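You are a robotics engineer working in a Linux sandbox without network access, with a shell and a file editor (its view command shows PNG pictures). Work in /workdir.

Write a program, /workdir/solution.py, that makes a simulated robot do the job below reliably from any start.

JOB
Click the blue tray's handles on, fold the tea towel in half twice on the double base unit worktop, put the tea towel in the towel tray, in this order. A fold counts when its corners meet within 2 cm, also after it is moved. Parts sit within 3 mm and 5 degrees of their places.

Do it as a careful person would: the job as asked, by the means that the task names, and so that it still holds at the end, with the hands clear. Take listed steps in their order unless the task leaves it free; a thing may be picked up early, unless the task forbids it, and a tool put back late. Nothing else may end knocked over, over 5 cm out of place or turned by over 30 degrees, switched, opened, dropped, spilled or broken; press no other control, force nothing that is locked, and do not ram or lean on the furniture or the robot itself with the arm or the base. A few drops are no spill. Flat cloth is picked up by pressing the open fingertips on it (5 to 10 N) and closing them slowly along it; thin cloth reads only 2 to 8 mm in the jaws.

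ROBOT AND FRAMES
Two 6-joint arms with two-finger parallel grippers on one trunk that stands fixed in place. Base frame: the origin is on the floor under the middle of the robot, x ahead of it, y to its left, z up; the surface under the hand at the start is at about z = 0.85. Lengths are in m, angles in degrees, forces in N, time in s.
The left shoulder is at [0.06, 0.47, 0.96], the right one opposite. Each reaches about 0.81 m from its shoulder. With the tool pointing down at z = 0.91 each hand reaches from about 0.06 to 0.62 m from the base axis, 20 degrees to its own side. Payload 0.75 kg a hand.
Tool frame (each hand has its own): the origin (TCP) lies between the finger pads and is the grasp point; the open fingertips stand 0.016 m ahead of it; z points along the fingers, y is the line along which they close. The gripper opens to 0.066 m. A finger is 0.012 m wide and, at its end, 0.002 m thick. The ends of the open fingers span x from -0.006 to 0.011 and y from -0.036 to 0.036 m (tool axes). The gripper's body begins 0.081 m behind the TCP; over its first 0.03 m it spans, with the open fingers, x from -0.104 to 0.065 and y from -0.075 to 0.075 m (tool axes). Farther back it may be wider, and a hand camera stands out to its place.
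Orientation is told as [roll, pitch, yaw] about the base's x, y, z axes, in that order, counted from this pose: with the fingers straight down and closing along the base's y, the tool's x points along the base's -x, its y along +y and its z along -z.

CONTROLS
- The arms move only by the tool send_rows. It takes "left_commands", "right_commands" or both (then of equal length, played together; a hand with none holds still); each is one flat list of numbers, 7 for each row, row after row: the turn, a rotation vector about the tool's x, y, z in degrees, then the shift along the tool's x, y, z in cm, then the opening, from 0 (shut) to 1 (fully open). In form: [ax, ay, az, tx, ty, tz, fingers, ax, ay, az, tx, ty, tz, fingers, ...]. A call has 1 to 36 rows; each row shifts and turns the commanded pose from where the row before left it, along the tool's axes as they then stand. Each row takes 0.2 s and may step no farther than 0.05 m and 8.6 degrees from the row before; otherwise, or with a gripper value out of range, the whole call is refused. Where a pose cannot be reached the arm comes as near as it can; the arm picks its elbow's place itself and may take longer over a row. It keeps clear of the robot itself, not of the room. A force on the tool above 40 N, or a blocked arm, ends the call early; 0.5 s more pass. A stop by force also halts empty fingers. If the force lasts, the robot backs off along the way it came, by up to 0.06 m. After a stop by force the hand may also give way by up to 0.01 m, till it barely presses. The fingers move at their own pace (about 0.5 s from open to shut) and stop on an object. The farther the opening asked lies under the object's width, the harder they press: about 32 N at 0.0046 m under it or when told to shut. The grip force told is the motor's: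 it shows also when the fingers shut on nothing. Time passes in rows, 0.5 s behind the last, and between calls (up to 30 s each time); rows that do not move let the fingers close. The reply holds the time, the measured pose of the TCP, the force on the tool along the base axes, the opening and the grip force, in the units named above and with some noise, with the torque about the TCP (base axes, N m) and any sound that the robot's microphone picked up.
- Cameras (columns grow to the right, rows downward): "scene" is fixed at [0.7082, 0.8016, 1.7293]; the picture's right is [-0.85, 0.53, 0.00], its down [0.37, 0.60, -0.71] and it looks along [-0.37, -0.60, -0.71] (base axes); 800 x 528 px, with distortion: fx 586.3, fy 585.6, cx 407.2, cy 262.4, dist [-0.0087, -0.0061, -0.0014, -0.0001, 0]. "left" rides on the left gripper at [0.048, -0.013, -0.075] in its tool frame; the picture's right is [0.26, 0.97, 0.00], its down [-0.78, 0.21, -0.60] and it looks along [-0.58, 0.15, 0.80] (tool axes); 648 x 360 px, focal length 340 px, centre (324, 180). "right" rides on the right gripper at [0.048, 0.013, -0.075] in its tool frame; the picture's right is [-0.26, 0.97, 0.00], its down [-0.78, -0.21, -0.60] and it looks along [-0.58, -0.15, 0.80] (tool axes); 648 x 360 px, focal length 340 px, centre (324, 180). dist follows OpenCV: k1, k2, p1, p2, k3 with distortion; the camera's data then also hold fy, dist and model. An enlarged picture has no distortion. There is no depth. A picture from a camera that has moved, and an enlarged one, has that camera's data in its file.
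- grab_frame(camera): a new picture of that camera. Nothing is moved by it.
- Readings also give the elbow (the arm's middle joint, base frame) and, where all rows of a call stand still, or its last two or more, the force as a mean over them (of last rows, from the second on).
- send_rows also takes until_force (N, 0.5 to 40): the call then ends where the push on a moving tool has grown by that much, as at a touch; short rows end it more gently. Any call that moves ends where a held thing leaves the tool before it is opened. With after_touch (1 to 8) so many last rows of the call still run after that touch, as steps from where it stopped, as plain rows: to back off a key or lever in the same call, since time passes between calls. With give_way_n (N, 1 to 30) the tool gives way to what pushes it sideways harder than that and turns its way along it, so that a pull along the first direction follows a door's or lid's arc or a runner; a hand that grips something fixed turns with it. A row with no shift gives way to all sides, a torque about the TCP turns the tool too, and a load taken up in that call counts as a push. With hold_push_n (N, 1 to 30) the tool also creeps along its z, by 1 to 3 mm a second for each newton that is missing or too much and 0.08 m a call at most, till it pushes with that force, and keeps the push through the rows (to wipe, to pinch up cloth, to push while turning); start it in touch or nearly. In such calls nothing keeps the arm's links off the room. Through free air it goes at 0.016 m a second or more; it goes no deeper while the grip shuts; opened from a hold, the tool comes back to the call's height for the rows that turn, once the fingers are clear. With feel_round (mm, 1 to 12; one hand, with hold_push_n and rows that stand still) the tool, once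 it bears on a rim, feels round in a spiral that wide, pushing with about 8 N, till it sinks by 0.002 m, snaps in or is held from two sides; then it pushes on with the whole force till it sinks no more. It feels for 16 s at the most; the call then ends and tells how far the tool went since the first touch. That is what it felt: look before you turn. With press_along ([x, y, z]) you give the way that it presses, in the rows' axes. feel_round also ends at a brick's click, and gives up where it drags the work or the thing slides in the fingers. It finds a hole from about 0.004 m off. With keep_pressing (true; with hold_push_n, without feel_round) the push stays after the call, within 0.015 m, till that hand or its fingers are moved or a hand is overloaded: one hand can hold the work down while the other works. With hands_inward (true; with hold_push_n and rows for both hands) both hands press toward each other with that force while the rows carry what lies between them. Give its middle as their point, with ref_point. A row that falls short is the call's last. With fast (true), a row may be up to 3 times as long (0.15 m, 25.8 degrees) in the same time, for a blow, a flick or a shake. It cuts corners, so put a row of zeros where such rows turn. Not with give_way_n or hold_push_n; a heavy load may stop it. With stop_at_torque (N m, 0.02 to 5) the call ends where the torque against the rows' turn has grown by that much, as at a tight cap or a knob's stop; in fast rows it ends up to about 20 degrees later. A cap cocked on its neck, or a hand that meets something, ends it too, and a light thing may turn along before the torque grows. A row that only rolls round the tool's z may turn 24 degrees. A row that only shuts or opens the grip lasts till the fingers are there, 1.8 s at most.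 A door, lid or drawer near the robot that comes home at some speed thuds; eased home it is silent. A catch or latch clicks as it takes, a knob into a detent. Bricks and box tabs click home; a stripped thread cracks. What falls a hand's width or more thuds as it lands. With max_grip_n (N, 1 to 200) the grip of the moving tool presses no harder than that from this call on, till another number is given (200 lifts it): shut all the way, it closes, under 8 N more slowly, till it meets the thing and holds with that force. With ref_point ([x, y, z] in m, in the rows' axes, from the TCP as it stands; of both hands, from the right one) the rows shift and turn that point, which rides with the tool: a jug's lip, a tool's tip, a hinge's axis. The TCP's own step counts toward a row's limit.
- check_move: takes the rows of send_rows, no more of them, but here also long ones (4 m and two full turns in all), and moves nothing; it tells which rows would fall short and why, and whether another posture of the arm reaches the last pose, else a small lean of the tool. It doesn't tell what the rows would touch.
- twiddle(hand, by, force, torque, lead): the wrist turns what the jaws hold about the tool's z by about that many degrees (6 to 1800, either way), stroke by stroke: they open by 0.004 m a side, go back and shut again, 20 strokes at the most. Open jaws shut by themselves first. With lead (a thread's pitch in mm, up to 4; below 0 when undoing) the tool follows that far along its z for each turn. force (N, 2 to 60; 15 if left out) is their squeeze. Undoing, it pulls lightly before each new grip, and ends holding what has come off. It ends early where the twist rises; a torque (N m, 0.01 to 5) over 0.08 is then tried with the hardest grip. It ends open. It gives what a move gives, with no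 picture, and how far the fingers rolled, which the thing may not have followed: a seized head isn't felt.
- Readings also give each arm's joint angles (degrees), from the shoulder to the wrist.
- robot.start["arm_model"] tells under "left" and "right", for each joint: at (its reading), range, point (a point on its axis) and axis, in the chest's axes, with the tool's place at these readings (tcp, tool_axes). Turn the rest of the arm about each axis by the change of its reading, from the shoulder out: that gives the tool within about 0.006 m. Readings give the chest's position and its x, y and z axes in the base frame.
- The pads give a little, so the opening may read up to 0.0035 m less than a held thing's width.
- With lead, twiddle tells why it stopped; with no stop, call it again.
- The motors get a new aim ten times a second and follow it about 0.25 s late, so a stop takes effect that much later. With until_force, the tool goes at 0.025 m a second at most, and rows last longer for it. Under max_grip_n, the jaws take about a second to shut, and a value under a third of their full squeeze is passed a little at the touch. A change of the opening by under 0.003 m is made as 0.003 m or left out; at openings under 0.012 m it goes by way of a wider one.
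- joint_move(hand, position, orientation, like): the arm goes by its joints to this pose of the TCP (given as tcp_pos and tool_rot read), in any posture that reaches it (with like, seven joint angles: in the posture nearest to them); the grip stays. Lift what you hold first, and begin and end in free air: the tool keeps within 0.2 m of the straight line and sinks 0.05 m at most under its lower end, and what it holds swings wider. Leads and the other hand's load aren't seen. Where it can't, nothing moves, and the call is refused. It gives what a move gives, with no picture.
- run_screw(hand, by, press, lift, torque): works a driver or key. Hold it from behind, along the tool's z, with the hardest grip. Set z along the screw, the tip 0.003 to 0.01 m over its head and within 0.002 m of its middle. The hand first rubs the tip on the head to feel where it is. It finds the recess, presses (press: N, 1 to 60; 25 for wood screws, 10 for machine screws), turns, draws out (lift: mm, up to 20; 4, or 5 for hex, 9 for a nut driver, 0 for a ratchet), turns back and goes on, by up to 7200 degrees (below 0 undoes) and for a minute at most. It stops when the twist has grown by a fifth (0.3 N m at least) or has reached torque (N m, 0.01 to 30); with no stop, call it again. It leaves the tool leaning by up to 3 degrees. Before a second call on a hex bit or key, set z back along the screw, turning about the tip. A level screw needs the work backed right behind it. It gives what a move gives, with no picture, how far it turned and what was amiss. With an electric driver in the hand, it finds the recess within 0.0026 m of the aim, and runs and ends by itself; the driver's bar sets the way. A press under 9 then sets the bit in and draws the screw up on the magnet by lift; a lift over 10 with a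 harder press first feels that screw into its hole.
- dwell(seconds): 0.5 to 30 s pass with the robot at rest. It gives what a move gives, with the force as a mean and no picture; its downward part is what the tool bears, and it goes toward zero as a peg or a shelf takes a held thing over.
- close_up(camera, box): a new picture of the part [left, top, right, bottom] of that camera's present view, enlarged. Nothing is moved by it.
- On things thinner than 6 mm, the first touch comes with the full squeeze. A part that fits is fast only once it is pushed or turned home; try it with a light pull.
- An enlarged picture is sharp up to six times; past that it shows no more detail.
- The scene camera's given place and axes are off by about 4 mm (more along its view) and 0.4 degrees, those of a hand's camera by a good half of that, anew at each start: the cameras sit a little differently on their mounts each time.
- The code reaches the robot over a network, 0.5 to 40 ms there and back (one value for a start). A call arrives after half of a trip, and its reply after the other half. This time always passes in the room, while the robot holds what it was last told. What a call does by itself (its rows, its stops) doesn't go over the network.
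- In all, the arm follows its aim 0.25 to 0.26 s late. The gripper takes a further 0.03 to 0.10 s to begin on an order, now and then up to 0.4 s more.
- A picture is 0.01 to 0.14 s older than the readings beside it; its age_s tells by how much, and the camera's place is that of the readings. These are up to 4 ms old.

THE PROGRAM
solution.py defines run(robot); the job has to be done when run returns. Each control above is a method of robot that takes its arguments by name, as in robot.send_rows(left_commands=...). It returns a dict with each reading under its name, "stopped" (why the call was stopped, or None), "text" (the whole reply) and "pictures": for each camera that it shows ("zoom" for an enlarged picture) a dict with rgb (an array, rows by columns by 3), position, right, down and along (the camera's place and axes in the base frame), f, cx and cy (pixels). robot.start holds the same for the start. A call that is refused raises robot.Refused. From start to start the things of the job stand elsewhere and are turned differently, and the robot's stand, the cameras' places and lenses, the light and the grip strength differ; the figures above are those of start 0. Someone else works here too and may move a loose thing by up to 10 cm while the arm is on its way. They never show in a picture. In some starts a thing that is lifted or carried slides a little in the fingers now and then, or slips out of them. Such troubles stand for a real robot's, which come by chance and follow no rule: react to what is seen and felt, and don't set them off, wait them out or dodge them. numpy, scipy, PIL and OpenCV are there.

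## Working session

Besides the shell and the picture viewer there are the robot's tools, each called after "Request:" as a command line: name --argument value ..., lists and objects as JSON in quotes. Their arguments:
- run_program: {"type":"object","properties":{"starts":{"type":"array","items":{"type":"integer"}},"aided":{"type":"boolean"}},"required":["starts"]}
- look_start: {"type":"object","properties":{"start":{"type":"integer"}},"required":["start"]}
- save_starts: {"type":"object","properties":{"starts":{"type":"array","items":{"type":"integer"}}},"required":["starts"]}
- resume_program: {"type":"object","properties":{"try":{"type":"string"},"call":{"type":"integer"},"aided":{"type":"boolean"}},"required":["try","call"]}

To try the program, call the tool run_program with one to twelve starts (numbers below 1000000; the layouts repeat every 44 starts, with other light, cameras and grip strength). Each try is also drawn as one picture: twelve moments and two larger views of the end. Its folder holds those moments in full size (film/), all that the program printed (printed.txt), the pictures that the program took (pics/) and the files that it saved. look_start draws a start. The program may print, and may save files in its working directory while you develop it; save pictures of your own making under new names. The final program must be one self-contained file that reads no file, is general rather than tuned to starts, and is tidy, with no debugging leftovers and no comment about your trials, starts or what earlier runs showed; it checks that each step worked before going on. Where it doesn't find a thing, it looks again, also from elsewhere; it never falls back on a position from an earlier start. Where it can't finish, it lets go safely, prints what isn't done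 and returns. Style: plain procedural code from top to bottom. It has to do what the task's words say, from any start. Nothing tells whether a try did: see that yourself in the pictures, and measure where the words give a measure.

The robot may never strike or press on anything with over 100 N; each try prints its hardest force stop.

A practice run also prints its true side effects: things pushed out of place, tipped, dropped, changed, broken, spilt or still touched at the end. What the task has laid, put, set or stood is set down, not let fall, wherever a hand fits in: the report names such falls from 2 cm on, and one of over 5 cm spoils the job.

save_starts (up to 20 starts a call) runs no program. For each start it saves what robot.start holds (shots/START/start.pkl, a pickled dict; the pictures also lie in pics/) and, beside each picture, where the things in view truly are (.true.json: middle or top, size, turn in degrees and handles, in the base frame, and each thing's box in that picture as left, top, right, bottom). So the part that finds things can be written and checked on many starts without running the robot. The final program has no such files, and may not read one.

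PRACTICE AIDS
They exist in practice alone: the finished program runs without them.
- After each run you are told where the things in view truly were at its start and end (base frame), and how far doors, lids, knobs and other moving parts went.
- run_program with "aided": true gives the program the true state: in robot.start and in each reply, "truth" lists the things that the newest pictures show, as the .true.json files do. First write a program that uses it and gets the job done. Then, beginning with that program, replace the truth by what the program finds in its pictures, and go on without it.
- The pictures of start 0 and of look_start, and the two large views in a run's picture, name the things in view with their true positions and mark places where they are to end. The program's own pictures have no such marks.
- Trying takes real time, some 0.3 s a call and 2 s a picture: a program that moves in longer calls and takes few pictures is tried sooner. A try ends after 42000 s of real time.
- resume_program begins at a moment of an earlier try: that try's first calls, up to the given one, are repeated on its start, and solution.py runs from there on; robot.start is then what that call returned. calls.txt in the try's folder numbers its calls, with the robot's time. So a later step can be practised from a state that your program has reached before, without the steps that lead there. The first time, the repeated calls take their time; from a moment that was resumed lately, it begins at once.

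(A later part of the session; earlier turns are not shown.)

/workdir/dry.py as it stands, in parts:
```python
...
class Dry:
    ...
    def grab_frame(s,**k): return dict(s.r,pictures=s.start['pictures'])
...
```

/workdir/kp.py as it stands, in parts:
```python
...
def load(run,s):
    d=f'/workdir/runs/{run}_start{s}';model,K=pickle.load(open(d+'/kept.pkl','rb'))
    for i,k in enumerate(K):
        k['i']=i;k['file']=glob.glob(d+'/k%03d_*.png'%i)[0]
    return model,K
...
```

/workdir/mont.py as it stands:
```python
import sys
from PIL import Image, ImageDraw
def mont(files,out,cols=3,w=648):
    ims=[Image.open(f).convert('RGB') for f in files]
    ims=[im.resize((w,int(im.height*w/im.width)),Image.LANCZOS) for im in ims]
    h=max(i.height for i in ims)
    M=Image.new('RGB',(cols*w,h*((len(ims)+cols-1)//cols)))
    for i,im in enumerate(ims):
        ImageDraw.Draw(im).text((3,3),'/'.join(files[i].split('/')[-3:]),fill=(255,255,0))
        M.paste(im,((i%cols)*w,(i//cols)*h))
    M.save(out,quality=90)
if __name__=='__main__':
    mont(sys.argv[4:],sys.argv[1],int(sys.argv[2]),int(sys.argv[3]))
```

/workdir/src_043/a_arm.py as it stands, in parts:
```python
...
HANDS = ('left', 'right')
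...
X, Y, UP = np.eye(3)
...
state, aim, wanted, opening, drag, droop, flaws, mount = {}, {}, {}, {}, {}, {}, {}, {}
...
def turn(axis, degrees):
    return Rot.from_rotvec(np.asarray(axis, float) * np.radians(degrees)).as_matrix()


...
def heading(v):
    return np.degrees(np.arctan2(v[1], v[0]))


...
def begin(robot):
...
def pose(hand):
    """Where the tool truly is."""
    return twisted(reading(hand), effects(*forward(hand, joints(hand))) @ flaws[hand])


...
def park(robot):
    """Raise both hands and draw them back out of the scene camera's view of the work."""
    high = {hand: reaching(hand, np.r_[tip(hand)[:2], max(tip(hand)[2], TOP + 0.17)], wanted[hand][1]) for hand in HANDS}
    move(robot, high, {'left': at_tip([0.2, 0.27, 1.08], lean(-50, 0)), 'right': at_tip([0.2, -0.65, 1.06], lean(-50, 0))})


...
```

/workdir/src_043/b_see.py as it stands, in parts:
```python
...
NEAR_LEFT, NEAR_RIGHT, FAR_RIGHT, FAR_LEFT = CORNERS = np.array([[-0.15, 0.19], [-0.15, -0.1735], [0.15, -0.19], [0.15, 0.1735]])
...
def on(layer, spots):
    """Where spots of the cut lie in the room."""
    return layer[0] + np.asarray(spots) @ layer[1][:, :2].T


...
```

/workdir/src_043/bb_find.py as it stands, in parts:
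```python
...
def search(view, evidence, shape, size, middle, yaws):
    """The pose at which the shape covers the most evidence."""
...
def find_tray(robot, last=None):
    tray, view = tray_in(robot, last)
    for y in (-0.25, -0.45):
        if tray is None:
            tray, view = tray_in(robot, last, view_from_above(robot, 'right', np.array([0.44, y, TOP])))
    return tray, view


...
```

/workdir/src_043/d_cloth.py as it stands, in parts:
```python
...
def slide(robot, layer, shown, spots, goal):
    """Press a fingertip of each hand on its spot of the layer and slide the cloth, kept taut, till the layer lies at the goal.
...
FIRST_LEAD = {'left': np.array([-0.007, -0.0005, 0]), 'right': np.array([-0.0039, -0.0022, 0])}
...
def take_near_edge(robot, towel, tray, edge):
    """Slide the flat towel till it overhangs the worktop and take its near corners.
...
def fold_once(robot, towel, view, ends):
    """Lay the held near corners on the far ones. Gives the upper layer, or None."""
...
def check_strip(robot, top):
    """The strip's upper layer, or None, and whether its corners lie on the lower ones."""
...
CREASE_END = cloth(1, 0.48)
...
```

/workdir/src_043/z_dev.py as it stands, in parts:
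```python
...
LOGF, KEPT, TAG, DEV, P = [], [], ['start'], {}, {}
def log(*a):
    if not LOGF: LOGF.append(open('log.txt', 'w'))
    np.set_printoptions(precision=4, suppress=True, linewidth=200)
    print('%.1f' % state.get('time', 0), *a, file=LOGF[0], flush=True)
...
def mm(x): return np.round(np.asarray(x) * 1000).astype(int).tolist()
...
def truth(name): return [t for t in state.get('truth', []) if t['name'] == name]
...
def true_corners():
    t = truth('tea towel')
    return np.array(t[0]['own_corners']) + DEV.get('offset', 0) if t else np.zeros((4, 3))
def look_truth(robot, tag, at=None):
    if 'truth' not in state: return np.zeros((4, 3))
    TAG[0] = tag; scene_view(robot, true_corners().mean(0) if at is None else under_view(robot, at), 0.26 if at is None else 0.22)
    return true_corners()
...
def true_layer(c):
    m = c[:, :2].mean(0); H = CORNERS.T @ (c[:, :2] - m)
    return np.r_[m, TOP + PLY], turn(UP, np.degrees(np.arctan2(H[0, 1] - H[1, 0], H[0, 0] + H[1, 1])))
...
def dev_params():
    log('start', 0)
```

```bash
cd /workdir; for r in $(ls runs | cut -c1-3 | sort -u); do echo -n "$r: "; grep -h "RES1" runs/${r}_*/log.txt 2>/dev/null | head -2 | cut -c1-130 | tr '\n' '|'; echo; done; grep -n "FIRST_CREASE =\|FIRST_LEAD =" src_0*/d_cloth.py src_0*/c_fold.py | cut -c1-220
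```

```text
004: 
005: 
006: 
007: 
008: 
009: 
010: 
011: 
012: 
013: 
014: 
015: 
016: 25.6 RES1 left miss [ 0 -2 13] aimed [-8 10  0] landing [ 7 -8 16] hand [ 1 -3  7] low moved [-1  1  0] low at [ 12 187   3] press|25.6 RES1 right miss [29 11  3] aimed [ 8 10  0] landing [21  0  5] hand [1 1 7] low moved [1 0 0] low at [  -5 -177    2] press [|
017: 53.1 RES1 left miss [-10, 7, 1] landing [0, -2, 3] hand [-1, 0, -2] low moved [1, 0, -1]|53.1 RES1 right miss [26, 15, -1] landing [17, 5, 2] hand [1, 0, 1] low moved [0, 0, 0]|
018: 
019: 61.7 RES1 left miss [18, -13, 0] landing [-7, -12] at open [15, 6, -36] hand [1, -1, 5] low moved [-5, -2] [-10, 0]|61.7 RES1 right miss [-51, -21, -1] landing [41, -12] at open [85, -12, -21] hand [0, 2, 8] low moved [8, 0] [38, 9]|
020: 76.6 RES1 left miss [17, 5, 4] landing [42, -4] at open [40, 0, -16] hand [1, -2, 8] low moved [-1, 2] [41, -1]|76.6 RES1 right miss [-14, 7, 1] landing [39, -2] at open [58, -19, -30] hand [-3, 1, 7] low moved [-1, 2] [35, 0]|
021: 78.0 RES1 left miss [-7, 7, 0] landing [-4, -1] at open [17, 2, -26] hand [1, -1, 7] low moved [0, 0] [6, -1]|78.0 RES1 right miss [-19, 14, 1] landing [-3, 1] at open [20, -14, -28] hand [-2, 0, 7] low moved [0, 0] [5, -1]|
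022: 139.3 RES1 left miss [21, -4, 0] aimed [12, 6] tip-low [2, -18, 10] tab [2, 14, 12] hand [2, -1] low moved [-2, 0] [0, 0] [0, 0]|139.3 RES1 right miss [-6, 10, 3] aimed [-12, 7] tip-low [-30, 23, 8] tab [1, -7, 18] hand [0, 0] low moved [3, 1] [1, -1] [0, 0]|
023: 
024: 155.6 RES1 left miss [14, 4, 12] aimed [12, 6] tip-low [-15, -7, 8] tab [1, 15, 12] hand [-3, -1] low moved [-7, -1] [-4, -6] [1, |155.6 RES1 right miss [-12, 6, 4] aimed [-12, 7] tip-low [-32, 16, 9] tab [-1, -12, 14] hand [-2, 3] low moved [6, 0] [11, -3] [0,|
025: 187.8 RES1 left miss [11, 6, 2] aimed [12, 6] tip-low [-13, -8, 9] tab [2, 14, 17] hand [0, 0] low moved [-1, 0] [0, -1] [-1, 1]|187.8 RES1 right miss [-13, 8, 1] aimed [-12, 7] tip-low [-32, 20, 8] tab [2, -11, 10] hand [0, 2] low moved [0, 0] [2, 1] [-1, -1|
026: 
027: 
028: 159.8 RES1 left miss [7, 7, 1] aimed [12, 6] tip-low [-11, -6, 9] tab [1, 11, 13] hand [0, 0] low moved [-2, 0] [1, 0] [-1, 0]|159.8 RES1 right miss [-16, 10, 2] aimed [-12, 7] tip-low [-33, 19, 8] tab [-1, -7, 15] hand [0, 0] low moved [2, 1] [0, 0] [0, -1|
029: 153.9 RES1 left miss [0, 0, 0] aimed [12, 6] tip-low [569, 161, 863] tab [-569, -161, -863] hand [3, -2] low moved [0, 0] [0, 0] [|153.9 RES1 right miss [0, 0, 0] aimed [-12, 7] tip-low [547, -172, 858] tab [-547, 172, -858] hand [0, 1] low moved [0, 0] [0, 0] |
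030: 154.1 RES1 left miss [15, 4, 0] aimed [12, 6] tip-low [-11, -7, 9] tab [-3, 14, 15] hand [-1, 1] low moved [-2, -1] [2, 0] [0, 0]|154.1 RES1 right miss [-11, 7, 2] aimed [-12, 7] tip-low [-30, 19, 9] tab [0, -7, 16] hand [-1, 1] low moved [1, 1] [-1, -1] [0, 0|
031: 152.9 RES1 left miss [9, 7, 2] aimed [12, 6] tip-low [-6, -9, 12] tab [-2, 16, 13] hand [2, -1] low moved [-2, 0] [0, 0] [0, 0]|152.9 RES1 right miss [-12, 11, 4] aimed [-12, 7] tip-low [-30, 21, 10] tab [0, -4, 16] hand [-1, 1] low moved [1, 0] [0, -1] [0, |
032: 
033: 
034: 
035: 
036: 
037: 
038: 160.7 RES1 left miss [19, 5, 1] aimed [12, 6] tip-low [-9, -9, 12] tab [0, 16, 13] hand [0, -2] low moved [-4, -1] [1, 1] [2, 0]|160.7 RES1 right miss [-7, 8, 1] aimed [-12, 7] tip-low [-33, 18, 8] tab [0, -6, 19] hand [0, 1] low moved [4, 0] [1, 1] [-1, -1]|
039: 153.2 RES1 left miss [4, 10, 1] aimed [8, 10] tip-low [-14, -4, 9] tab [1, 11, 15] hand [0, 0] low moved [-1, 0] [-1, 0] [0, 0]|153.2 RES1 right miss [-9, 12, 1] aimed [-7, 10] tip-low [-27, 24, 7] tab [1, -9, 14] hand [0, 1] low moved [0, 0] [5, 0] [-1, 0]|
040: 153.0 RES1 left miss [4, 11, 1] aimed [8, 10] tip-low [-14, -4, 9] tab [2, 13, 12] hand [-1, -1] low moved [-1, 0] [0, -1] [-1, 0]|153.0 RES1 right miss [-8, 13, 1] aimed [-8, 10] tip-low [-25, 24, 8] tab [0, -9, 13] hand [-1, 1] low moved [2, 0] [3, -1] [0, 0]|
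041: 158.6 RES1 left miss [7, 11, 1] aimed [8, 10] tip-low [-11, -4, 9] tab [3, 14, 12] hand [0, 0] low moved [0, -1] [-1, 0] [0, 0]|158.6 RES1 right miss [-5, 14, 2] aimed [-7, 10] tip-low [-22, 23, 7] tab [0, -6, 13] hand [0, 0] low moved [0, 0] [4, -1] [-1, 0]|
042: 156.1 RES1 left miss [8, 10, 0] aimed [8, 10] tip-low [-11, -4, 10] tab [2, 13, 11] hand [0, 0] low moved [-1, -1] [0, 0] [-1, 0]|156.1 RES1 right miss [-7, 12, 6] aimed [-7, 10] tip-low [-23, 25, 8] tab [-1, -9, 12] hand [-1, 1] low moved [1, 0] [2, -1] [0, 0|
043: 
044: 150.8 RES1 left miss [7, 10, 0] aimed [8, 10] tip-low [-7, -7, 9] tab [-1, 17, 11] hand [0, -1] low moved [0, 0] [0, -1] [-1, 1]|150.8 RES1 right miss [-7, 12, 4] aimed [-7, 10] tip-low [-26, 22, 8] tab [-1, -10, 6] hand [0, 1] low moved [1, 0] [5, 1] [2, -1]|
src_025/d_cloth.py:134:FIRST_CREASE = mirror(-way(-1.9), way(-1.9))
src_028/d_cloth.py:133:FIRST_CREASE = mirror(-way(-1.9), way(-1.9))
src_031/d_cloth.py:133:FIRST_CREASE = mirror(-way(-1.9), way(-1.9))
src_031/d_cloth.py:135:FIRST_LEAD = {'left': np.array([-0.0062, -0.0005, 0]), 'right': np.array([-0.0031, -0.0022, 0])}
src_038/d_cloth.py:134:FIRST_CREASE = mirror(-way(-1.9), way(-1.9))
src_038/d_cloth.py:136:FIRST_LEAD = {'left': np.array([-0.0062, -0.0005, 0]), 'right': np.array([-0.0031, -0.0022, 0])}
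src_039/d_cloth.py:134:FIRST_CREASE = mirror(-way(-1.2), way(-1.2))
src_039/d_cloth.py:136:FIRST_LEAD = {'left': np.array([-0.007, -0.0005, 0]), 'right': np.array([-0.0039, -0.0022, 0])}
src_040/d_cloth.py:134:FIRST_CREASE = mirror(-way(-1.2), way(-1.2))
src_040/d_cloth.py:136:FIRST_LEAD = {'left': np.array([-0.007, -0.0005, 0]), 'right': np.array([-0.0039, -0.0022, 0])}
src_042/d_cloth.py:135:FIRST_CREASE = mirror(-way(-1.2), way(-1.2))
src_042/d_cloth.py:137:FIRST_LEAD = {'left': np.array([-0.007, -0.0005, 0]), 'right': np.array([-0.0039, -0.0022, 0])}
src_043/d_cloth.py:135:FIRST_CREASE = mirror(-way(-1.2), way(-1.2))
src_043/d_cloth.py:137:FIRST_LEAD = {'left': np.array([-0.007, -0.0005, 0]), 'right': np.array([-0.0039, -0.0022, 0])}
src_022/c_fold.py:230:FIRST_CREASE = mirror(-way(CREASE_SLANT), way(CREASE_SLANT))
src_024/c_fold.py:229:FIRST_CREASE = mirror(-way(CREASE_SLANT), way(CREASE_SLANT))
```

```bash
cd /workdir; cat mkres.sh mk.sh mkfinal.sh; cat res6.py; grep -n "TAB1\|LOOK take1\|shut l\|RES1\|TAB2\|LOOK take2" runs/044_start3006/log.txt | cut -c1-200; sed -n '88,150p' runs/044_start3006/calls.txt | tr '\n' ';'
```

```text
#!/bin/bash
cd /workdir; (cat ${1:-res3.py}; sed -n '/^def finish/,$p' src/y_run.py) > /tmp/resrun.py; ./mk.sh /tmp/resrun.py
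#!/bin/bash
cd /workdir; cat src/a_arm.py src/b_see.py src/bb_find.py src/c_fold.py $(ls src/[d-x]_*.py 2>/dev/null) src/z_dev.py ${1:-src/y_run.py} > solution.py
#!/bin/bash
cd /workdir; cat src/a_arm.py src/b_see.py src/bb_find.py src/c_fold.py src/d_cloth.py src/y_run.py | grep -v '#DEV' > ${1:-solution.py}


def resume(robot, run):
    model, kept = pickle.load(open('/workdir/runs/%s_start%s/kept.pkl' % (run, re.search(r'start(\d+)', os.getcwd()).group(1)), 'rb'))
    robot.start['pictures'] = {c: robot.grab_frame(camera=c)['pictures'][c] for c in ('scene', 'left', 'right')}
    robot.start['arm_model'] = model
    begin(robot); dev_params()
    flaws.update(kept[-1]['flaws']); mount.update(kept[-1]['mount']); DEV['offset'] = kept[-1]['offset']
    state['truth'] = robot.grab_frame(camera='scene').get('truth')
    for hand in HANDS:
        wanted[hand] = pose(hand)
    return truth('double base unit worktop')[0]['top'][0] - 0.35 + DEV['offset'][0] + 0.001


def run(robot):
    edge = resume(robot, '031')
    P.update(dict(@@)); log(P)
    tray = find_tray(robot)[0]
    axes = turn(UP, 180 + heading(PACKET_CORNER)) @ np.diag([1., -1, 1])
    packet = np.r_[true_corners().mean(0)[:2] - axes[:2, :2] @ PACKET_CORNER, TOP + 4 * PLY], axes
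    packet = find_layer(robot, packet, np.array([0.1, -0.14]), top_quarter, 0.17)[0]
    take(robot, packet, {'right': PACKET_CORNER}, top_quarter, edge, THIRD)
    look_truth(robot, 'held3'); log('HELD3', mm((true_corners() - tip('right')) @ pose('right')[1]))
    lay_in_tray(robot, tray)


def halves(tag, robot, tray, d):
    c = look_truth(robot, tag, tray[0]); q = c - c.mean(0)
    log(tag, 'max %.1f' % (1000 * np.linalg.norm(c[:, None] - c, axis=2).max()), 'along', mm(q @ d), 'across', mm(q @ np.cross(UP, d)), 'z', mm(c[:, 2] - TOP), 'from tip', mm((c.mean(0) - tip('right')) @ d), 'tipz', mm(tip('right')[2] - TOP), np.round(state['right_contact_force']).tolist())


def lay_in_tray(robot, tray):
    tilt, length, roll = THIRD[0]['right'], P.get('length', 0.208), P.get('roll', 20)
    yaw = wrap(heading(tray[1][:, 0]) + 45, 180) - 84

    def leg(back, z, roll, gap=0):
        point = tray[0] + (0.126 - back - gap / 2) * way(yaw) + 0.005 * way(yaw + 90) + (FLOOR + z) * UP
        return {'right': (*reaching('right', point, side_on('right', 2, roll, yaw)), gap / JAW)}

    lifts = (0.02, 0.05, P.get('pinch', 44)), (0.09, 0.15, min(20, P.get('pinch', 44))), (0.13, length + 0.1, 0)
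    move(robot, *[{'right': reaching('right', tip('right') + [x, 0, z], side_on('right', tilt, r))} for x, z, r in lifts], step=0.025)
    move(robot, leg(0.015, length + 0.1, 0), step=0.025)
    move(robot, leg(0.008, length + 0.006, 0), step=0.015)
    move(robot, *[leg(*p) for p in P.get('path', [(0.04, length - 0.025, 0), (length / 2 + 0.02, length / 2 + 0.005, 10)])], step=0.012)
    halves('mid', robot, tray, -way(yaw))
    z = P.get('z', 0.016)
    move(robot, leg(length - 0.016, z + 0.019, roll), leg(length - 0.003, z, roll), step=0.012)
    halves('laid', robot, tray, -way(yaw))
    if P.get('still'):
        move(robot, *[leg(length - 0.003 + P['still'] * g, z, roll, g) for g in (0.0001, 0.006, 0.012, 0.018, 0.018)], step=0.012)
    else:
        jaws(robot, ['right'], 0.018, 4)
    halves('open', robot, tray, -way(yaw))
    move(robot, *[leg(length + b, zz, roll, 0.018) for b, zz in P.get('away', [(0.008, 0.05), (0.015, 0.11)])], step=0.012)
    halves('gone', robot, tray, -way(yaw))
    park(robot)
    halves('end', robot, tray, -way(yaw))
45:127.5 LOOK take1 left 0.98 vs scene [-1, 0, 0]
46:127.5 LOOK take1 right 0.95 vs scene [1, 0, 0]
49:135.8    shut l err [0, 0, -1] F [2, -1, 1] w 0.0018 r err [1, 0, 4] F [0, -2, 1] w 0.0020 
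50:136.9 TAB1 left 0.89 taut [-13, 14] true (tool) [17, 0, -9] drawn [-14, -2] [-14, -2]
51:136.9 TAB1 right 0.89 taut [-10, -14] true (tool) [9, -2, -12] drawn [-16, -2] [-16, -3]
52:154.0 RES1 left miss [4, 12, 1] aimed [8, 10] tip-low [-11, -5, 8] tab [-1, 16, 12] hand [0, -1] low moved [-1, 0] [0, -1] [-1, 0]
53:154.0 RES1 right miss [-9, 12, 3] aimed [-7, 10] tip-low [-28, 22, 8] tab [0, -10, 7] hand [-2, 1] low moved [0, 0] [6, 1] [2, -1]
60:181.2 LOOK take2 left 0.8 vs scene [2, -3, 1]
61:181.2 LOOK take2 right 0.9 vs scene [-1, -2, 0]
64:189.9    shut l err [1, -1, -1] F [1, -1, 2] w 0.0025 r err [3, 1, 5] F [1, 0, 2] w 0.0022 
65:191.8 TAB2 0.83 plain [0, -18, 0] far end lag [5, 1, 0] free length 356 true (tool) [[1, -1, -8], [0, 1, -21]] far vs truth [-1, -3] under [1, -2] drift [-1, -2, 0]
88 102.8 s close_up;89 103.3 s close_up;90 109.7 s send_rows;91 109.7 s close_up;92 111.0 s send_rows;93 112.8 s send_rows;94 113.5 s send_rows;95 114.9 s send_rows;96 121.4 s send_rows;97 121.4 s close_up;98 127.5 s send_rows;99 127.5 s grab_frame;100 127.7 s grab_frame;101 128.8 s send_rows;102 129.8 s send_rows;103 131.5 s send_rows;104 134.1 s send_rows;105 135.8 s send_rows;106 136.9 s send_rows;107 137.1 s close_up;108 141.9 s send_rows;109 141.9 s close_up;110 143.1 s send_rows;111 144.3 s send_rows;112 144.4 s close_up;113 145.9 s send_rows;114 147.9 s send_rows;115 148.6 s send_rows;116 154.0 s send_rows;117 154.0 s close_up;118 154.1 s close_up;119 154.3 s close_up;120 154.7 s close_up;121 161.3 s send_rows;122 161.4 s close_up;123 162.7 s send_rows;124 165.9 s send_rows;125 166.6 s send_rows;126 167.4 s send_rows;127 169.0 s send_rows;128 174.6 s send_rows;129 174.6 s close_up;130 181.2 s send_rows;131 181.2 s grab_frame;132 181.4 s grab_frame;133 182.7 s send_rows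;134 183.6 s send_rows;135 185.6 s send_rows;136 188.2 s send_rows;137 189.9 s send_rows;138 191.8 s send_rows;139 191.8 s close_up;140 197.7 s send_rows;141 197.7 s close_up;142 198.8 s send_rows;143 200.0 s send_rows;144 200.0 s close_up;145 202.0 s send_rows;146 203.7 s send_rows;147 204.5 s send_rows;148 209.9 s send_rows;149 210.0 s close_up;150 210.0 s close_up;
```

```bash
cd /workdir; cat > res7.py <<'E'


def resume(robot, run):
    model, kept = pickle.load(open('/workdir/runs/%s_start%s/kept.pkl' % (run, re.search(r'start(\d+)', os.getcwd()).group(1)), 'rb'))
    robot.start['pictures'] = {c: robot.grab_frame(camera=c)['pictures'][c] for c in ('scene', 'left', 'right')}
    robot.start['arm_model'] = model
    begin(robot); dev_params()
    flaws.update(kept[-1]['flaws']); mount.update(kept[-1]['mount']); DEV['offset'] = kept[-1]['offset']
    state['truth'] = robot.grab_frame(camera='scene').get('truth')
    for hand in HANDS:
        wanted[hand] = pose(hand)
    return truth('double base unit worktop')[0]['top'][0] - 0.35 + DEV['offset'][0] + 0.001


def run(robot):
    edge = resume(robot, '044')
    P.update(dict(@@)); log(P)
    for hand in HANDS: FIRST_LEAD[hand] += np.array(P[hand]) / 1000
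    tray = find_tray(robot)[0]
    towel, view, ends = take_near_edge(robot, true_layer(true_corners()), tray, edge)
    top = fold_once(robot, towel, view, ends)
    top, met = check_strip(robot, top)
    axes = turn(UP, 92 - heading(top[1][:, :2] @ (CREASE_END - NEAR_RIGHT))) @ top[1]
    goal = np.array([edge + 0.02, max(-0.045, on(top, NEAR_RIGHT)[1] + 0.075), top[0][2]]) - axes[:, :2] @ NEAR_RIGHT, axes
    slide(robot, top, near_half, {'left': np.array([-0.06, 0.1]), 'right': np.array([-0.08, -0.115])}, goal)
    park(robot)
    c = look_truth(robot, 'turned'); log('PAIRS', mm(c[0] - c[3]), mm(c[1] - c[2]))
E
sed "s/@@/left=[-3,-10,0],right=[3,-10,0]/" res7.py > /tmp/r.py; ./mk.sh /tmp/r.py
```

```text
(no output)
```

Request:
resume_program --try "044_start3006" --call 96 --aided true

```text
start 3006: the program ran to its end; ended at 176 s after 39 calls; force stops 0; side effects: none; picture: runs/045_start3006/film.png
truly, at the start (base frame, m): towel tray middle [0.42, -0.204, 0.876], turned 93.0 degrees; tray handle middle [0.432, -0.259, 0.877], turned 89.0 degrees; tray handle middle [0.428, -0.169, 0.877], turned 97.0 degrees; tea towel middle [0.45, 0.138, 0.851], its own corners [[0.278, 0.323, 0.855], [0.303, -0.04, 0.854], [0.603, -0.036, 0.852], [0.579, 0.327, 0.851]], 100% lying open; double base unit worktop top [0.598, 0.285, 0.85], turned -90.0 degrees; cloth tray top [0.42, -0.204, 0.854], turned 93.0 degrees; kettle switch middle [0.6, -0.269, 0.888], turned to 0.0 degrees (shut 0.0, open 14.0); kettle lid middle [0.709, -0.254, 1.065], turned to -0.0 degrees (shut 0.0, open 82.0); mug middle [0.59, -0.44, 0.897], turned -120.0 degrees; electric kettle middle [0.699, -0.28, 0.964], turned -110.0 degrees
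truly, at the end (base frame, m): towel tray middle [0.418, -0.205, 0.876], turned 93.0 degrees; tray handle middle [0.424, -0.333, 0.913], turned 93.0 degrees; tray handle middle [0.412, -0.078, 0.913], turned 92.0 degrees; tea towel middle [0.447, 0.081, 0.853], its own corners [[0.631, -0.005, 0.852], [0.273, 0.025, 0.855], [0.269, 0.007, 0.852], [0.63, 0.01, 0.851]], 55% lying open; double base unit worktop top [0.598, 0.285, 0.85], turned -90.0 degrees; cloth tray top [0.418, -0.205, 0.854], turned 93.0 degrees; steel mixing bowl middle [0.43, 0.49, 0.912], turned -90.0 degrees
truly, parts that move: kettle switch turns from 0 (shut) to 14 (open) degrees: 0 at the start, 0 to 0 on the way, 0 at the end; kettle lid turns from 0 (shut) to 82 (open) degrees: -0 at the start, -0 to -0 on the way, -0 at the end; food waste caddy lid turns from 0 (shut) to 108 (open) degrees: -0 at the start, -0 to -0 on the way, -0 at the end; food waste caddy handle turns from -94 (shut) to 94 (open) degrees: -94 at the start, -94 to -94 on the way, -94 at the end; top drawer slides from 0 (shut) to 565 (open) mm: 0 at the start, 0 to 0 on the way, 0 at the end; left double base unit door turns from 0 (shut) to 108 (open) degrees: 0 at the start, 0 to 0 on the way, 0 at the end; right double base unit door turns from 0 (shut) to 108 (open) degrees: 0 at the start, 0 to 0 on the way, 0 at the end
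```

```bash
cd /workdir; grep -E "RES1|STRIP|PAIRS|TAB1" runs/045_start3006/log.txt | cut -c1-220; python mont.py v/m.png 3 620 runs/045_start3006/k*_down_z.png runs/045_start3006/k*_fold1_z.png runs/045_start3006/k*_turned_z.png
```

```text
138.0 TAB1 left 0.9 taut [-16, 14] true (tool) [16, 0, -12] drawn [-14, -1] [-14, -1]
138.0 TAB1 right 0.9 taut [-10, -14] true (tool) [8, -1, -12] drawn [-15, -1] [-15, -2]
154.9 RES1 left miss [14, 1, 1] aimed [8, 10] tip-low [-11, -15, 11] tab [0, 13, 14] hand [0, -2] low moved [-5, -1] [-3, -1] [-4, 1]
154.9 RES1 right miss [-19, 4, 3] aimed [-7, 10] tip-low [-36, 13, 9] tab [-1, -9, 8] hand [0, 1] low moved [5, 0] [13, 0] [1, 0]
154.9 STRIP [[9, 5], [-16, 4]]
176.1 PAIRS [1, -15, 1] [4, 18, 3]
```

View /workdir/v/m.png

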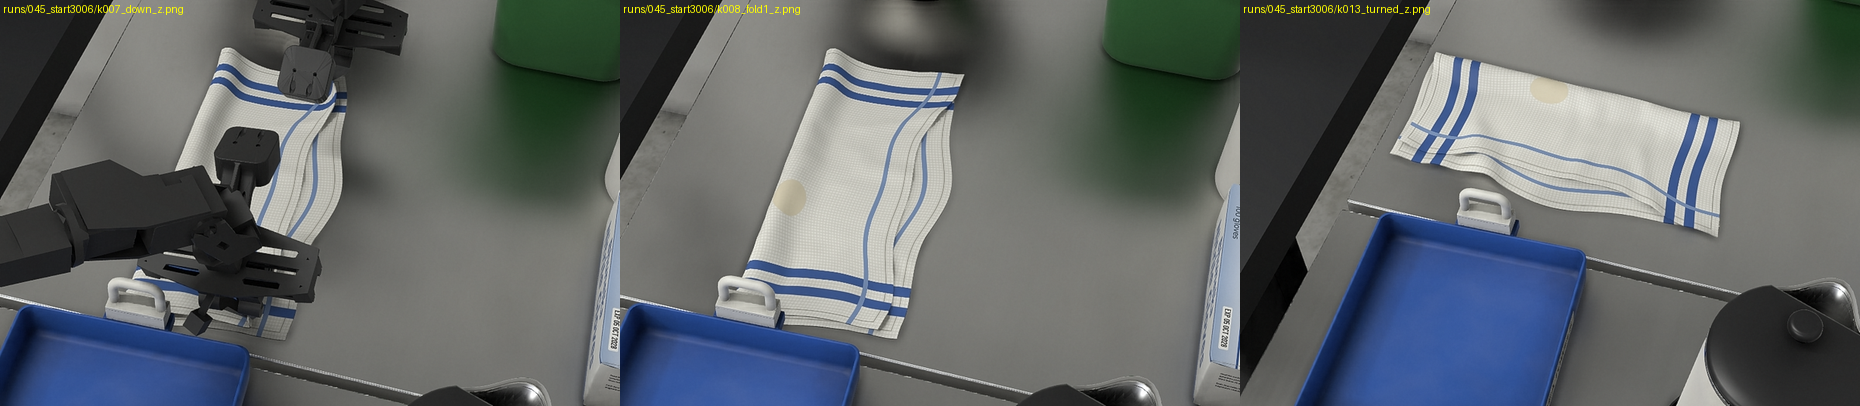

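```bash
cd /workdir; cat > st7.py <<'E'
import re,glob,sys,json,numpy as np
np.set_printoptions(linewidth=220,suppress=True,precision=1)
def arr(s): return np.array(json.loads(s),float)
A=r'(\[[-\d, \[\]]*\])'
R={}
for d in sorted(sum([glob.glob('runs/%s_*'%a) for a in sys.argv[1:]],[])):
    L=open(d+'/log.txt').read().split('\n');tag=None
    for l in L:
        m=re.search(r'LOOK (take\d)',l)
        if m: tag=m[1]
        m=re.search(r'   (under|lifted|shut|settled) ',l)
        if m and tag:
            for h,e in re.findall(r' ([lr]) err %s'%A,l): R.setdefault((tag,h,m[1]),[]).append(arr(e))
for k in sorted(R): print(k,len(R[k]),'mean',np.mean(R[k],0),'sd',np.std(R[k],0),'min',np.min(R[k],0),'max',np.max(R[k],0))
E
python st7.py 040 041 042 044
```

```text
('take1', 'l', 'lifted') 44 mean [-1.   1.2 -1.7] sd [0.8 1.9 2.4] min [ -3.  -2. -10.] max [0. 8. 1.]
('take1', 'l', 'shut') 44 mean [ 0.5  0.5 -0.7] sd [0.8 0.7 1.1] min [-1. -1. -3.] max [3. 2. 1.]
('take1', 'l', 'under') 44 mean [-0.6  1.1 -0.8] sd [1.  1.8 1.6] min [-2. -2. -5.] max [2. 6. 2.]
('take1', 'r', 'lifted') 44 mean [-1.1 -0.5 -3.7] sd [1.  1.4 1.6] min [-4. -4. -7.] max [ 1.  3. -1.]
('take1', 'r', 'shut') 44 mean [ 2.1 -1.2  2.5] sd [1.  1.1 1.2] min [ 0. -4.  0.] max [4. 0. 5.]
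('take1', 'r', 'under') 44 mean [-0.3 -0.7 -1.1] sd [1.4 1.2 1.4] min [-4. -3. -5.] max [3. 3. 1.]
('take2', 'l', 'lifted') 44 mean [-1.1 -1.1 -1.6] sd [1.4 1.3 1.3] min [-8. -4. -5.] max [1. 1. 2.]
('take2', 'l', 'shut') 44 mean [2.2 0.9 1. ] sd [1.4 1.1 1.5] min [-1. -1. -2.] max [6. 3. 4.]
('take2', 'l', 'under') 44 mean [-1.5  0.6 -1.3] sd [1.6 1.  0.9] min [-8. -1. -4.] max [1. 4. 1.]
('take2', 'r', 'lifted') 44 mean [-1.  -0.1 -4.2] sd [1.  1.2 1.6] min [-3. -3. -7.] max [1. 2. 1.]
('take2', 'r', 'shut') 44 mean [ 2.9 -1.   3.8] sd [0.9 1.2 1.2] min [ 0. -4.  1.] max [5. 1. 6.]
('take2', 'r', 'under') 44 mean [-0.3 -0.7 -0.9] sd [1.5 1.  0.8] min [-6. -3. -3.] max [3. 1. 1.]
('take3', 'r', 'lifted') 44 mean [-0.5 -1.5 -7.7] sd [1.5 1.3 2.7] min [ -4.  -5. -15.] max [ 3.  1. -1.]
('take3', 'r', 'shut') 44 mean [0.2 0.5 0.4] sd [1.1 1.4 2.8] min [-2. -3. -6.] max [3. 4. 8.]
('take3', 'r', 'under') 44 mean [ 0.7 -1.2 -0.8] sd [2.1 1.1 1.2] min [-5. -3. -4.] max [5. 2. 2.]
```

```bash
cd /workdir; cat > opt2.py <<'E'
import re,glob,sys,json,pickle,numpy as np,itertools
from scipy.optimize import minimize
np.set_printoptions(linewidth=220,suppress=True,precision=2)
def arr(s): return np.array(json.loads(s),float)
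A=r'(\[[-\d, \[\]]*\])'
def T(k):
    t=[t for t in k['truth'] or [] if t['name']=='tea towel']
    return t[0] if t else None
def frame(t):
    c=np.array(t['own_corners']); d=c.mean(0)[:2]-np.array(t['centre'][:2]); b=np.arctan2(d[1],d[0])
    return np.array([[np.cos(b),np.sin(b),0],[-np.sin(b),np.cos(b),0],[0,0,1]])
def pk(t):
    c=np.array(t['own_corners']); return (c-c[3])@frame(t).T*1000
D=[]
for d in sorted(sum([glob.glob('runs/%s_*'%a) for a in sys.argv[1:]],[])):
    L=open(d+'/log.txt').read()
    t=re.search(r'TAB2 ([\d.]+) plain %s far end lag %s free length (\d+) true \(tool\) %s far vs truth %s under %s drift %s'%((A,)*6),L)
    r=re.search(r'RES2 .* miss %s tip-low %s tab %s hand %s low moved (\[.*?\]) (\[.*?\]) (\[.*?\]) yaw (\S+)'%((A,)*4),L)
    if not t or not r: continue
    m,K=pickle.load(open(d+'/kept.pkl','rb'))
    f=[k for k in K if k['tag']=='fold2' and T(k)];e=[k for k in K if k['tag']=='end' and T(k)]
    plain,lag,free,true,far,under,drift=arr(t[2]),arr(t[3]),float(t[4]),arr(t[5]),arr(t[6]),arr(t[7]),arr(t[8])
    miss,tl,tab,hand,m1,m2,m3=[arr(r[i]) for i in range(1,8)];yaw=float(r[8]);run=int(d[5:8])
    rel=tl[:2]+m2+m1-(far+under)/2
    y=miss[:2]-rel
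    if run<42: y=y+m1-np.array([1.2,0.9])
    D.append(dict(n=d[5:],run=run,y=y,hand=hand,miss=miss[:2],ply=plain[1],free=free,yaw=yaw,lag=lag[0],drift=drift[:2],R=frame(T(f[0])),f=pk(T(f[0])),e=pk(T(e[-1]))))
def goal(d,gf=1,ga=0.6,gl=0,gd=(0.5,1),lead=(0,-3.4)):
    v=np.array([374-356-gf*(d['free']-356)+gl*(d['lag']-5.5),17-ga*(d['ply']+17)])
    n=np.array([np.cos(np.radians(d['yaw']/2)),np.sin(np.radians(d['yaw']/2))])
    return d['drift']*gd+lead+v-2*n*(n@v)
def misses(**k): return np.array([goal(d,**k)+d['hand']+d['y'] for d in D])
print('check 044',[(d['n'][-4:],(goal(d)+d['hand']+d['y']-d['miss']).round(1).tolist()) for d in D if d['run']==44])
S=[d['e']-d['f'] for d in D if abs((d['e']-d['f'])[0,0])<5]
def spreads(M,dl):
    F=np.array([d['f']+np.outer([0,1,1,0],d['R']@np.r_[m+dl-d['miss'],0]) for d,m in zip(D,M)])
    E=(F[:,None]+np.array(S)[None]).reshape(-1,4,3)
    sp=lambda Q:np.linalg.norm(Q[:,:,None]-Q[:,None],axis=3).max((1,2))
    return sp(F),sp(E)
soft=lambda s:np.mean(1/(1+np.exp(-(s-20)/0.6)))
for k in [dict(),dict(gl=0.4),dict(gl=0.8),dict(gl=0.4,gf=0.7),dict(gl=0.4,gd=(0,1)),dict(gl=0.4,gd=(0.5,0.7)),dict(gl=0.4,ga=0.3),dict(gl=0.4,ga=0.9),dict(gl=0.4,gd=(1,1))]:
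    M=misses(**k);al=M@[0.48,-0.88];ac=M@[0.88,0.48]
    r=minimize(lambda dl:0.6*soft(spreads(M,dl)[0])+soft(spreads(M,dl)[1]),[0,0],method='Nelder-Mead',options=dict(initial_simplex=[[0,0],[1,0],[0,1]]))
    f,e=spreads(M,r.x);f0,e0=spreads(M,np.zeros(2))
    print(k,'mean',M.mean(0),'along %.1f±%.2f across %.1f±%.2f'%(al.mean(),al.std(),ac.mean(),ac.std()),'now fail f %.3f e %.3f'%(soft(f0),soft(e0)),'best',r.x,'fail f %.3f e %.3f'%(soft(f),soft(e)))
E
python opt2.py 040 041 042 044
```

```text
check 044 [('2038', [-5.3, 10.4]), ('2040', [-0.9, 0.3]), ('2078', [-0.5, 0.7]), ('2082', [0.6, -0.5]), ('2084', [-1.5, -0.1]), ('3002', [0.8, -0.0]), ('3006', [0.4, 0.2]), ('3008', [-0.3, -0.2])]
{} mean [-0.39 -0.57] along 0.3±2.33 across -0.6±2.73 now fail f 0.065 e 0.086 best [-0.22 -0.77] fail f 0.077 e 0.075
{'gl': 0.4} mean [-0.47 -0.56] along 0.3±2.31 across -0.7±2.66 now fail f 0.043 e 0.084 best [ 0.21 -0.56] fail f 0.061 e 0.067
{'gl': 0.8} mean [-0.55 -0.55] along 0.2±2.40 across -0.7±2.72 now fail f 0.041 e 0.097 best [ 0.53 -0.41] fail f 0.061 e 0.073
{'gl': 0.4, 'gf': 0.7} mean [-0.06 -0.63] along 0.5±2.28 across -0.4±2.74 now fail f 0.047 e 0.069 best [-0.19 -0.51] fail f 0.054 e 0.063
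{'gl': 0.4, 'gd': (0, 1)} mean [-0.21 -0.56] along 0.4±2.28 across -0.5±2.75 now fail f 0.048 e 0.075 best [-0.14 -0.62] fail f 0.059 e 0.066
{'gl': 0.4, 'gd': (0.5, 0.7)} mean [-0.47 -0.62] along 0.3±2.40 across -0.7±2.66 now fail f 0.045 e 0.085 best [ 0.24 -0.43] fail f 0.062 e 0.070
{'gl': 0.4, 'ga': 0.3} mean [-0.38 -0.01] along -0.2±2.30 across -0.3±2.72 now fail f 0.035 e 0.095 best [ 0.12 -1.12] fail f 0.059 e 0.066
{'gl': 0.4, 'ga': 0.9} mean [-0.55 -1.11] along 0.7±2.38 across -1.0±2.62 now fail f 0.055 e 0.077 best [ 0.31 -0.  ] fail f 0.064 e 0.070
{'gl': 0.4, 'gd': (1, 1)} mean [-0.73 -0.56] along 0.1±2.37 across -0.9±2.65 now fail f 0.044 e 0.101 best [ 0.61 -0.51] fail f 0.065 e 0.073
```

```bash
cd /workdir; cat > reg6.py <<'E'
import pickle,numpy as np,itertools
np.set_printoptions(linewidth=220,suppress=True,precision=2)
D=pickle.load(open('/tmp/D.pkl','rb'));G=lambda k:np.array([d[k] for d in D],float)
old=G('run')<42
yx=G('yx')+(G('T_m1x')-1.2)*old;yy=G('yy')+(G('T_m1y')-0.9)*old
al=0.48*yx-0.88*yy
def fit(y,ks):
    X=np.c_[np.ones(len(y)),np.transpose([G(k)-G(k).mean() for k in ks])];H=X@np.linalg.pinv(X)
    print('  loo %.2f of %.2f'%(np.sqrt(np.mean(((y-H@y)/(1-np.diag(H)))**2)),y.std()),ks,np.linalg.pinv(X)@y)
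fit(G('T_trx'),['ply','dry']);fit(G('T_dny'),['ply','dry']);fit(G('T_dny'),['T_trx','T_trz'])
for y in (yy,al):
    print()
    for ks in (['ply','dry'],['ply','dry','free'],['T_trx'],['T_trx','T_trz'],['T_trx','T_trz','T_ey'],['T_dny'],['T_dny','T_ey'],['T_dny','T_ey','free'],['T_dny','T_ey','free','T_m2y','T_m2x'],['T_dny','T_ey','T_ex','T_dnx','free','T_m2y','T_m2x','T_m1y']): fit(y,ks)
E
python reg6.py
```

```text
  loo 2.04 of 2.42 ['ply', 'dry'] [ 0.89 -0.6   0.8 ]
  loo 2.13 of 2.68 ['ply', 'dry'] [-9.    0.64 -1.03]
  loo 1.85 of 2.68 ['T_trx', 'T_trz'] [-9.   -0.71  0.4 ]

  loo 2.49 of 3.14 ['ply', 'dry'] [-17.54   0.71  -1.23]
  loo 2.61 of 3.14 ['ply', 'dry', 'free'] [-17.54   0.71  -1.24   0.05]
  loo 2.67 of 3.14 ['T_trx'] [-17.54  -0.75]
  loo 2.71 of 3.14 ['T_trx', 'T_trz'] [-17.54  -0.65   0.41]
  loo 2.59 of 3.14 ['T_trx', 'T_trz', 'T_ey'] [-17.54  -0.46   0.62   0.91]
  loo 2.57 of 3.14 ['T_dny'] [-17.54   0.73]
  loo 2.20 of 3.14 ['T_dny', 'T_ey'] [-17.54   0.75   1.2 ]
  loo 2.31 of 3.14 ['T_dny', 'T_ey', 'free'] [-17.54   0.78   1.31   0.27]
  loo 2.26 of 3.14 ['T_dny', 'T_ey', 'free', 'T_m2y', 'T_m2x'] [-17.54   0.78   1.09   0.22  -0.18  -0.34]
  loo 2.21 of 3.14 ['T_dny', 'T_ey', 'T_ex', 'T_dnx', 'free', 'T_m2y', 'T_m2x', 'T_m1y'] [-17.54   0.78   1.35  -0.88  -0.01   0.21  -0.38  -0.41  -0.42]

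  loo 2.54 of 2.72 ['ply', 'dry'] [23.27 -0.25  0.85]
  loo 2.35 of 2.72 ['ply', 'dry', 'free'] [23.27 -0.32  0.96 -0.62]
  loo 2.68 of 2.72 ['T_trx'] [23.27  0.37]
  loo 2.51 of 2.72 ['T_trx', 'T_trz'] [23.27  0.18 -0.78]
  loo 2.60 of 2.72 ['T_trx', 'T_trz', 'T_ey'] [23.27  0.12 -0.85 -0.32]
  loo 2.35 of 2.72 ['T_dny'] [23.27 -0.57]
  loo 2.40 of 2.72 ['T_dny', 'T_ey'] [23.27 -0.57 -0.31]
  loo 2.17 of 2.72 ['T_dny', 'T_ey', 'free'] [23.27 -0.66 -0.61 -0.76]
  loo 2.27 of 2.72 ['T_dny', 'T_ey', 'free', 'T_m2y', 'T_m2x'] [23.27 -0.64 -0.69 -0.81  0.26 -0.1 ]
  loo 2.12 of 2.72 ['T_dny', 'T_ey', 'T_ex', 'T_dnx', 'free', 'T_m2y', 'T_m2x', 'T_m1y'] [23.27 -0.74 -1.12  1.37  0.46 -0.85  0.33 -0.05  0.33]
```

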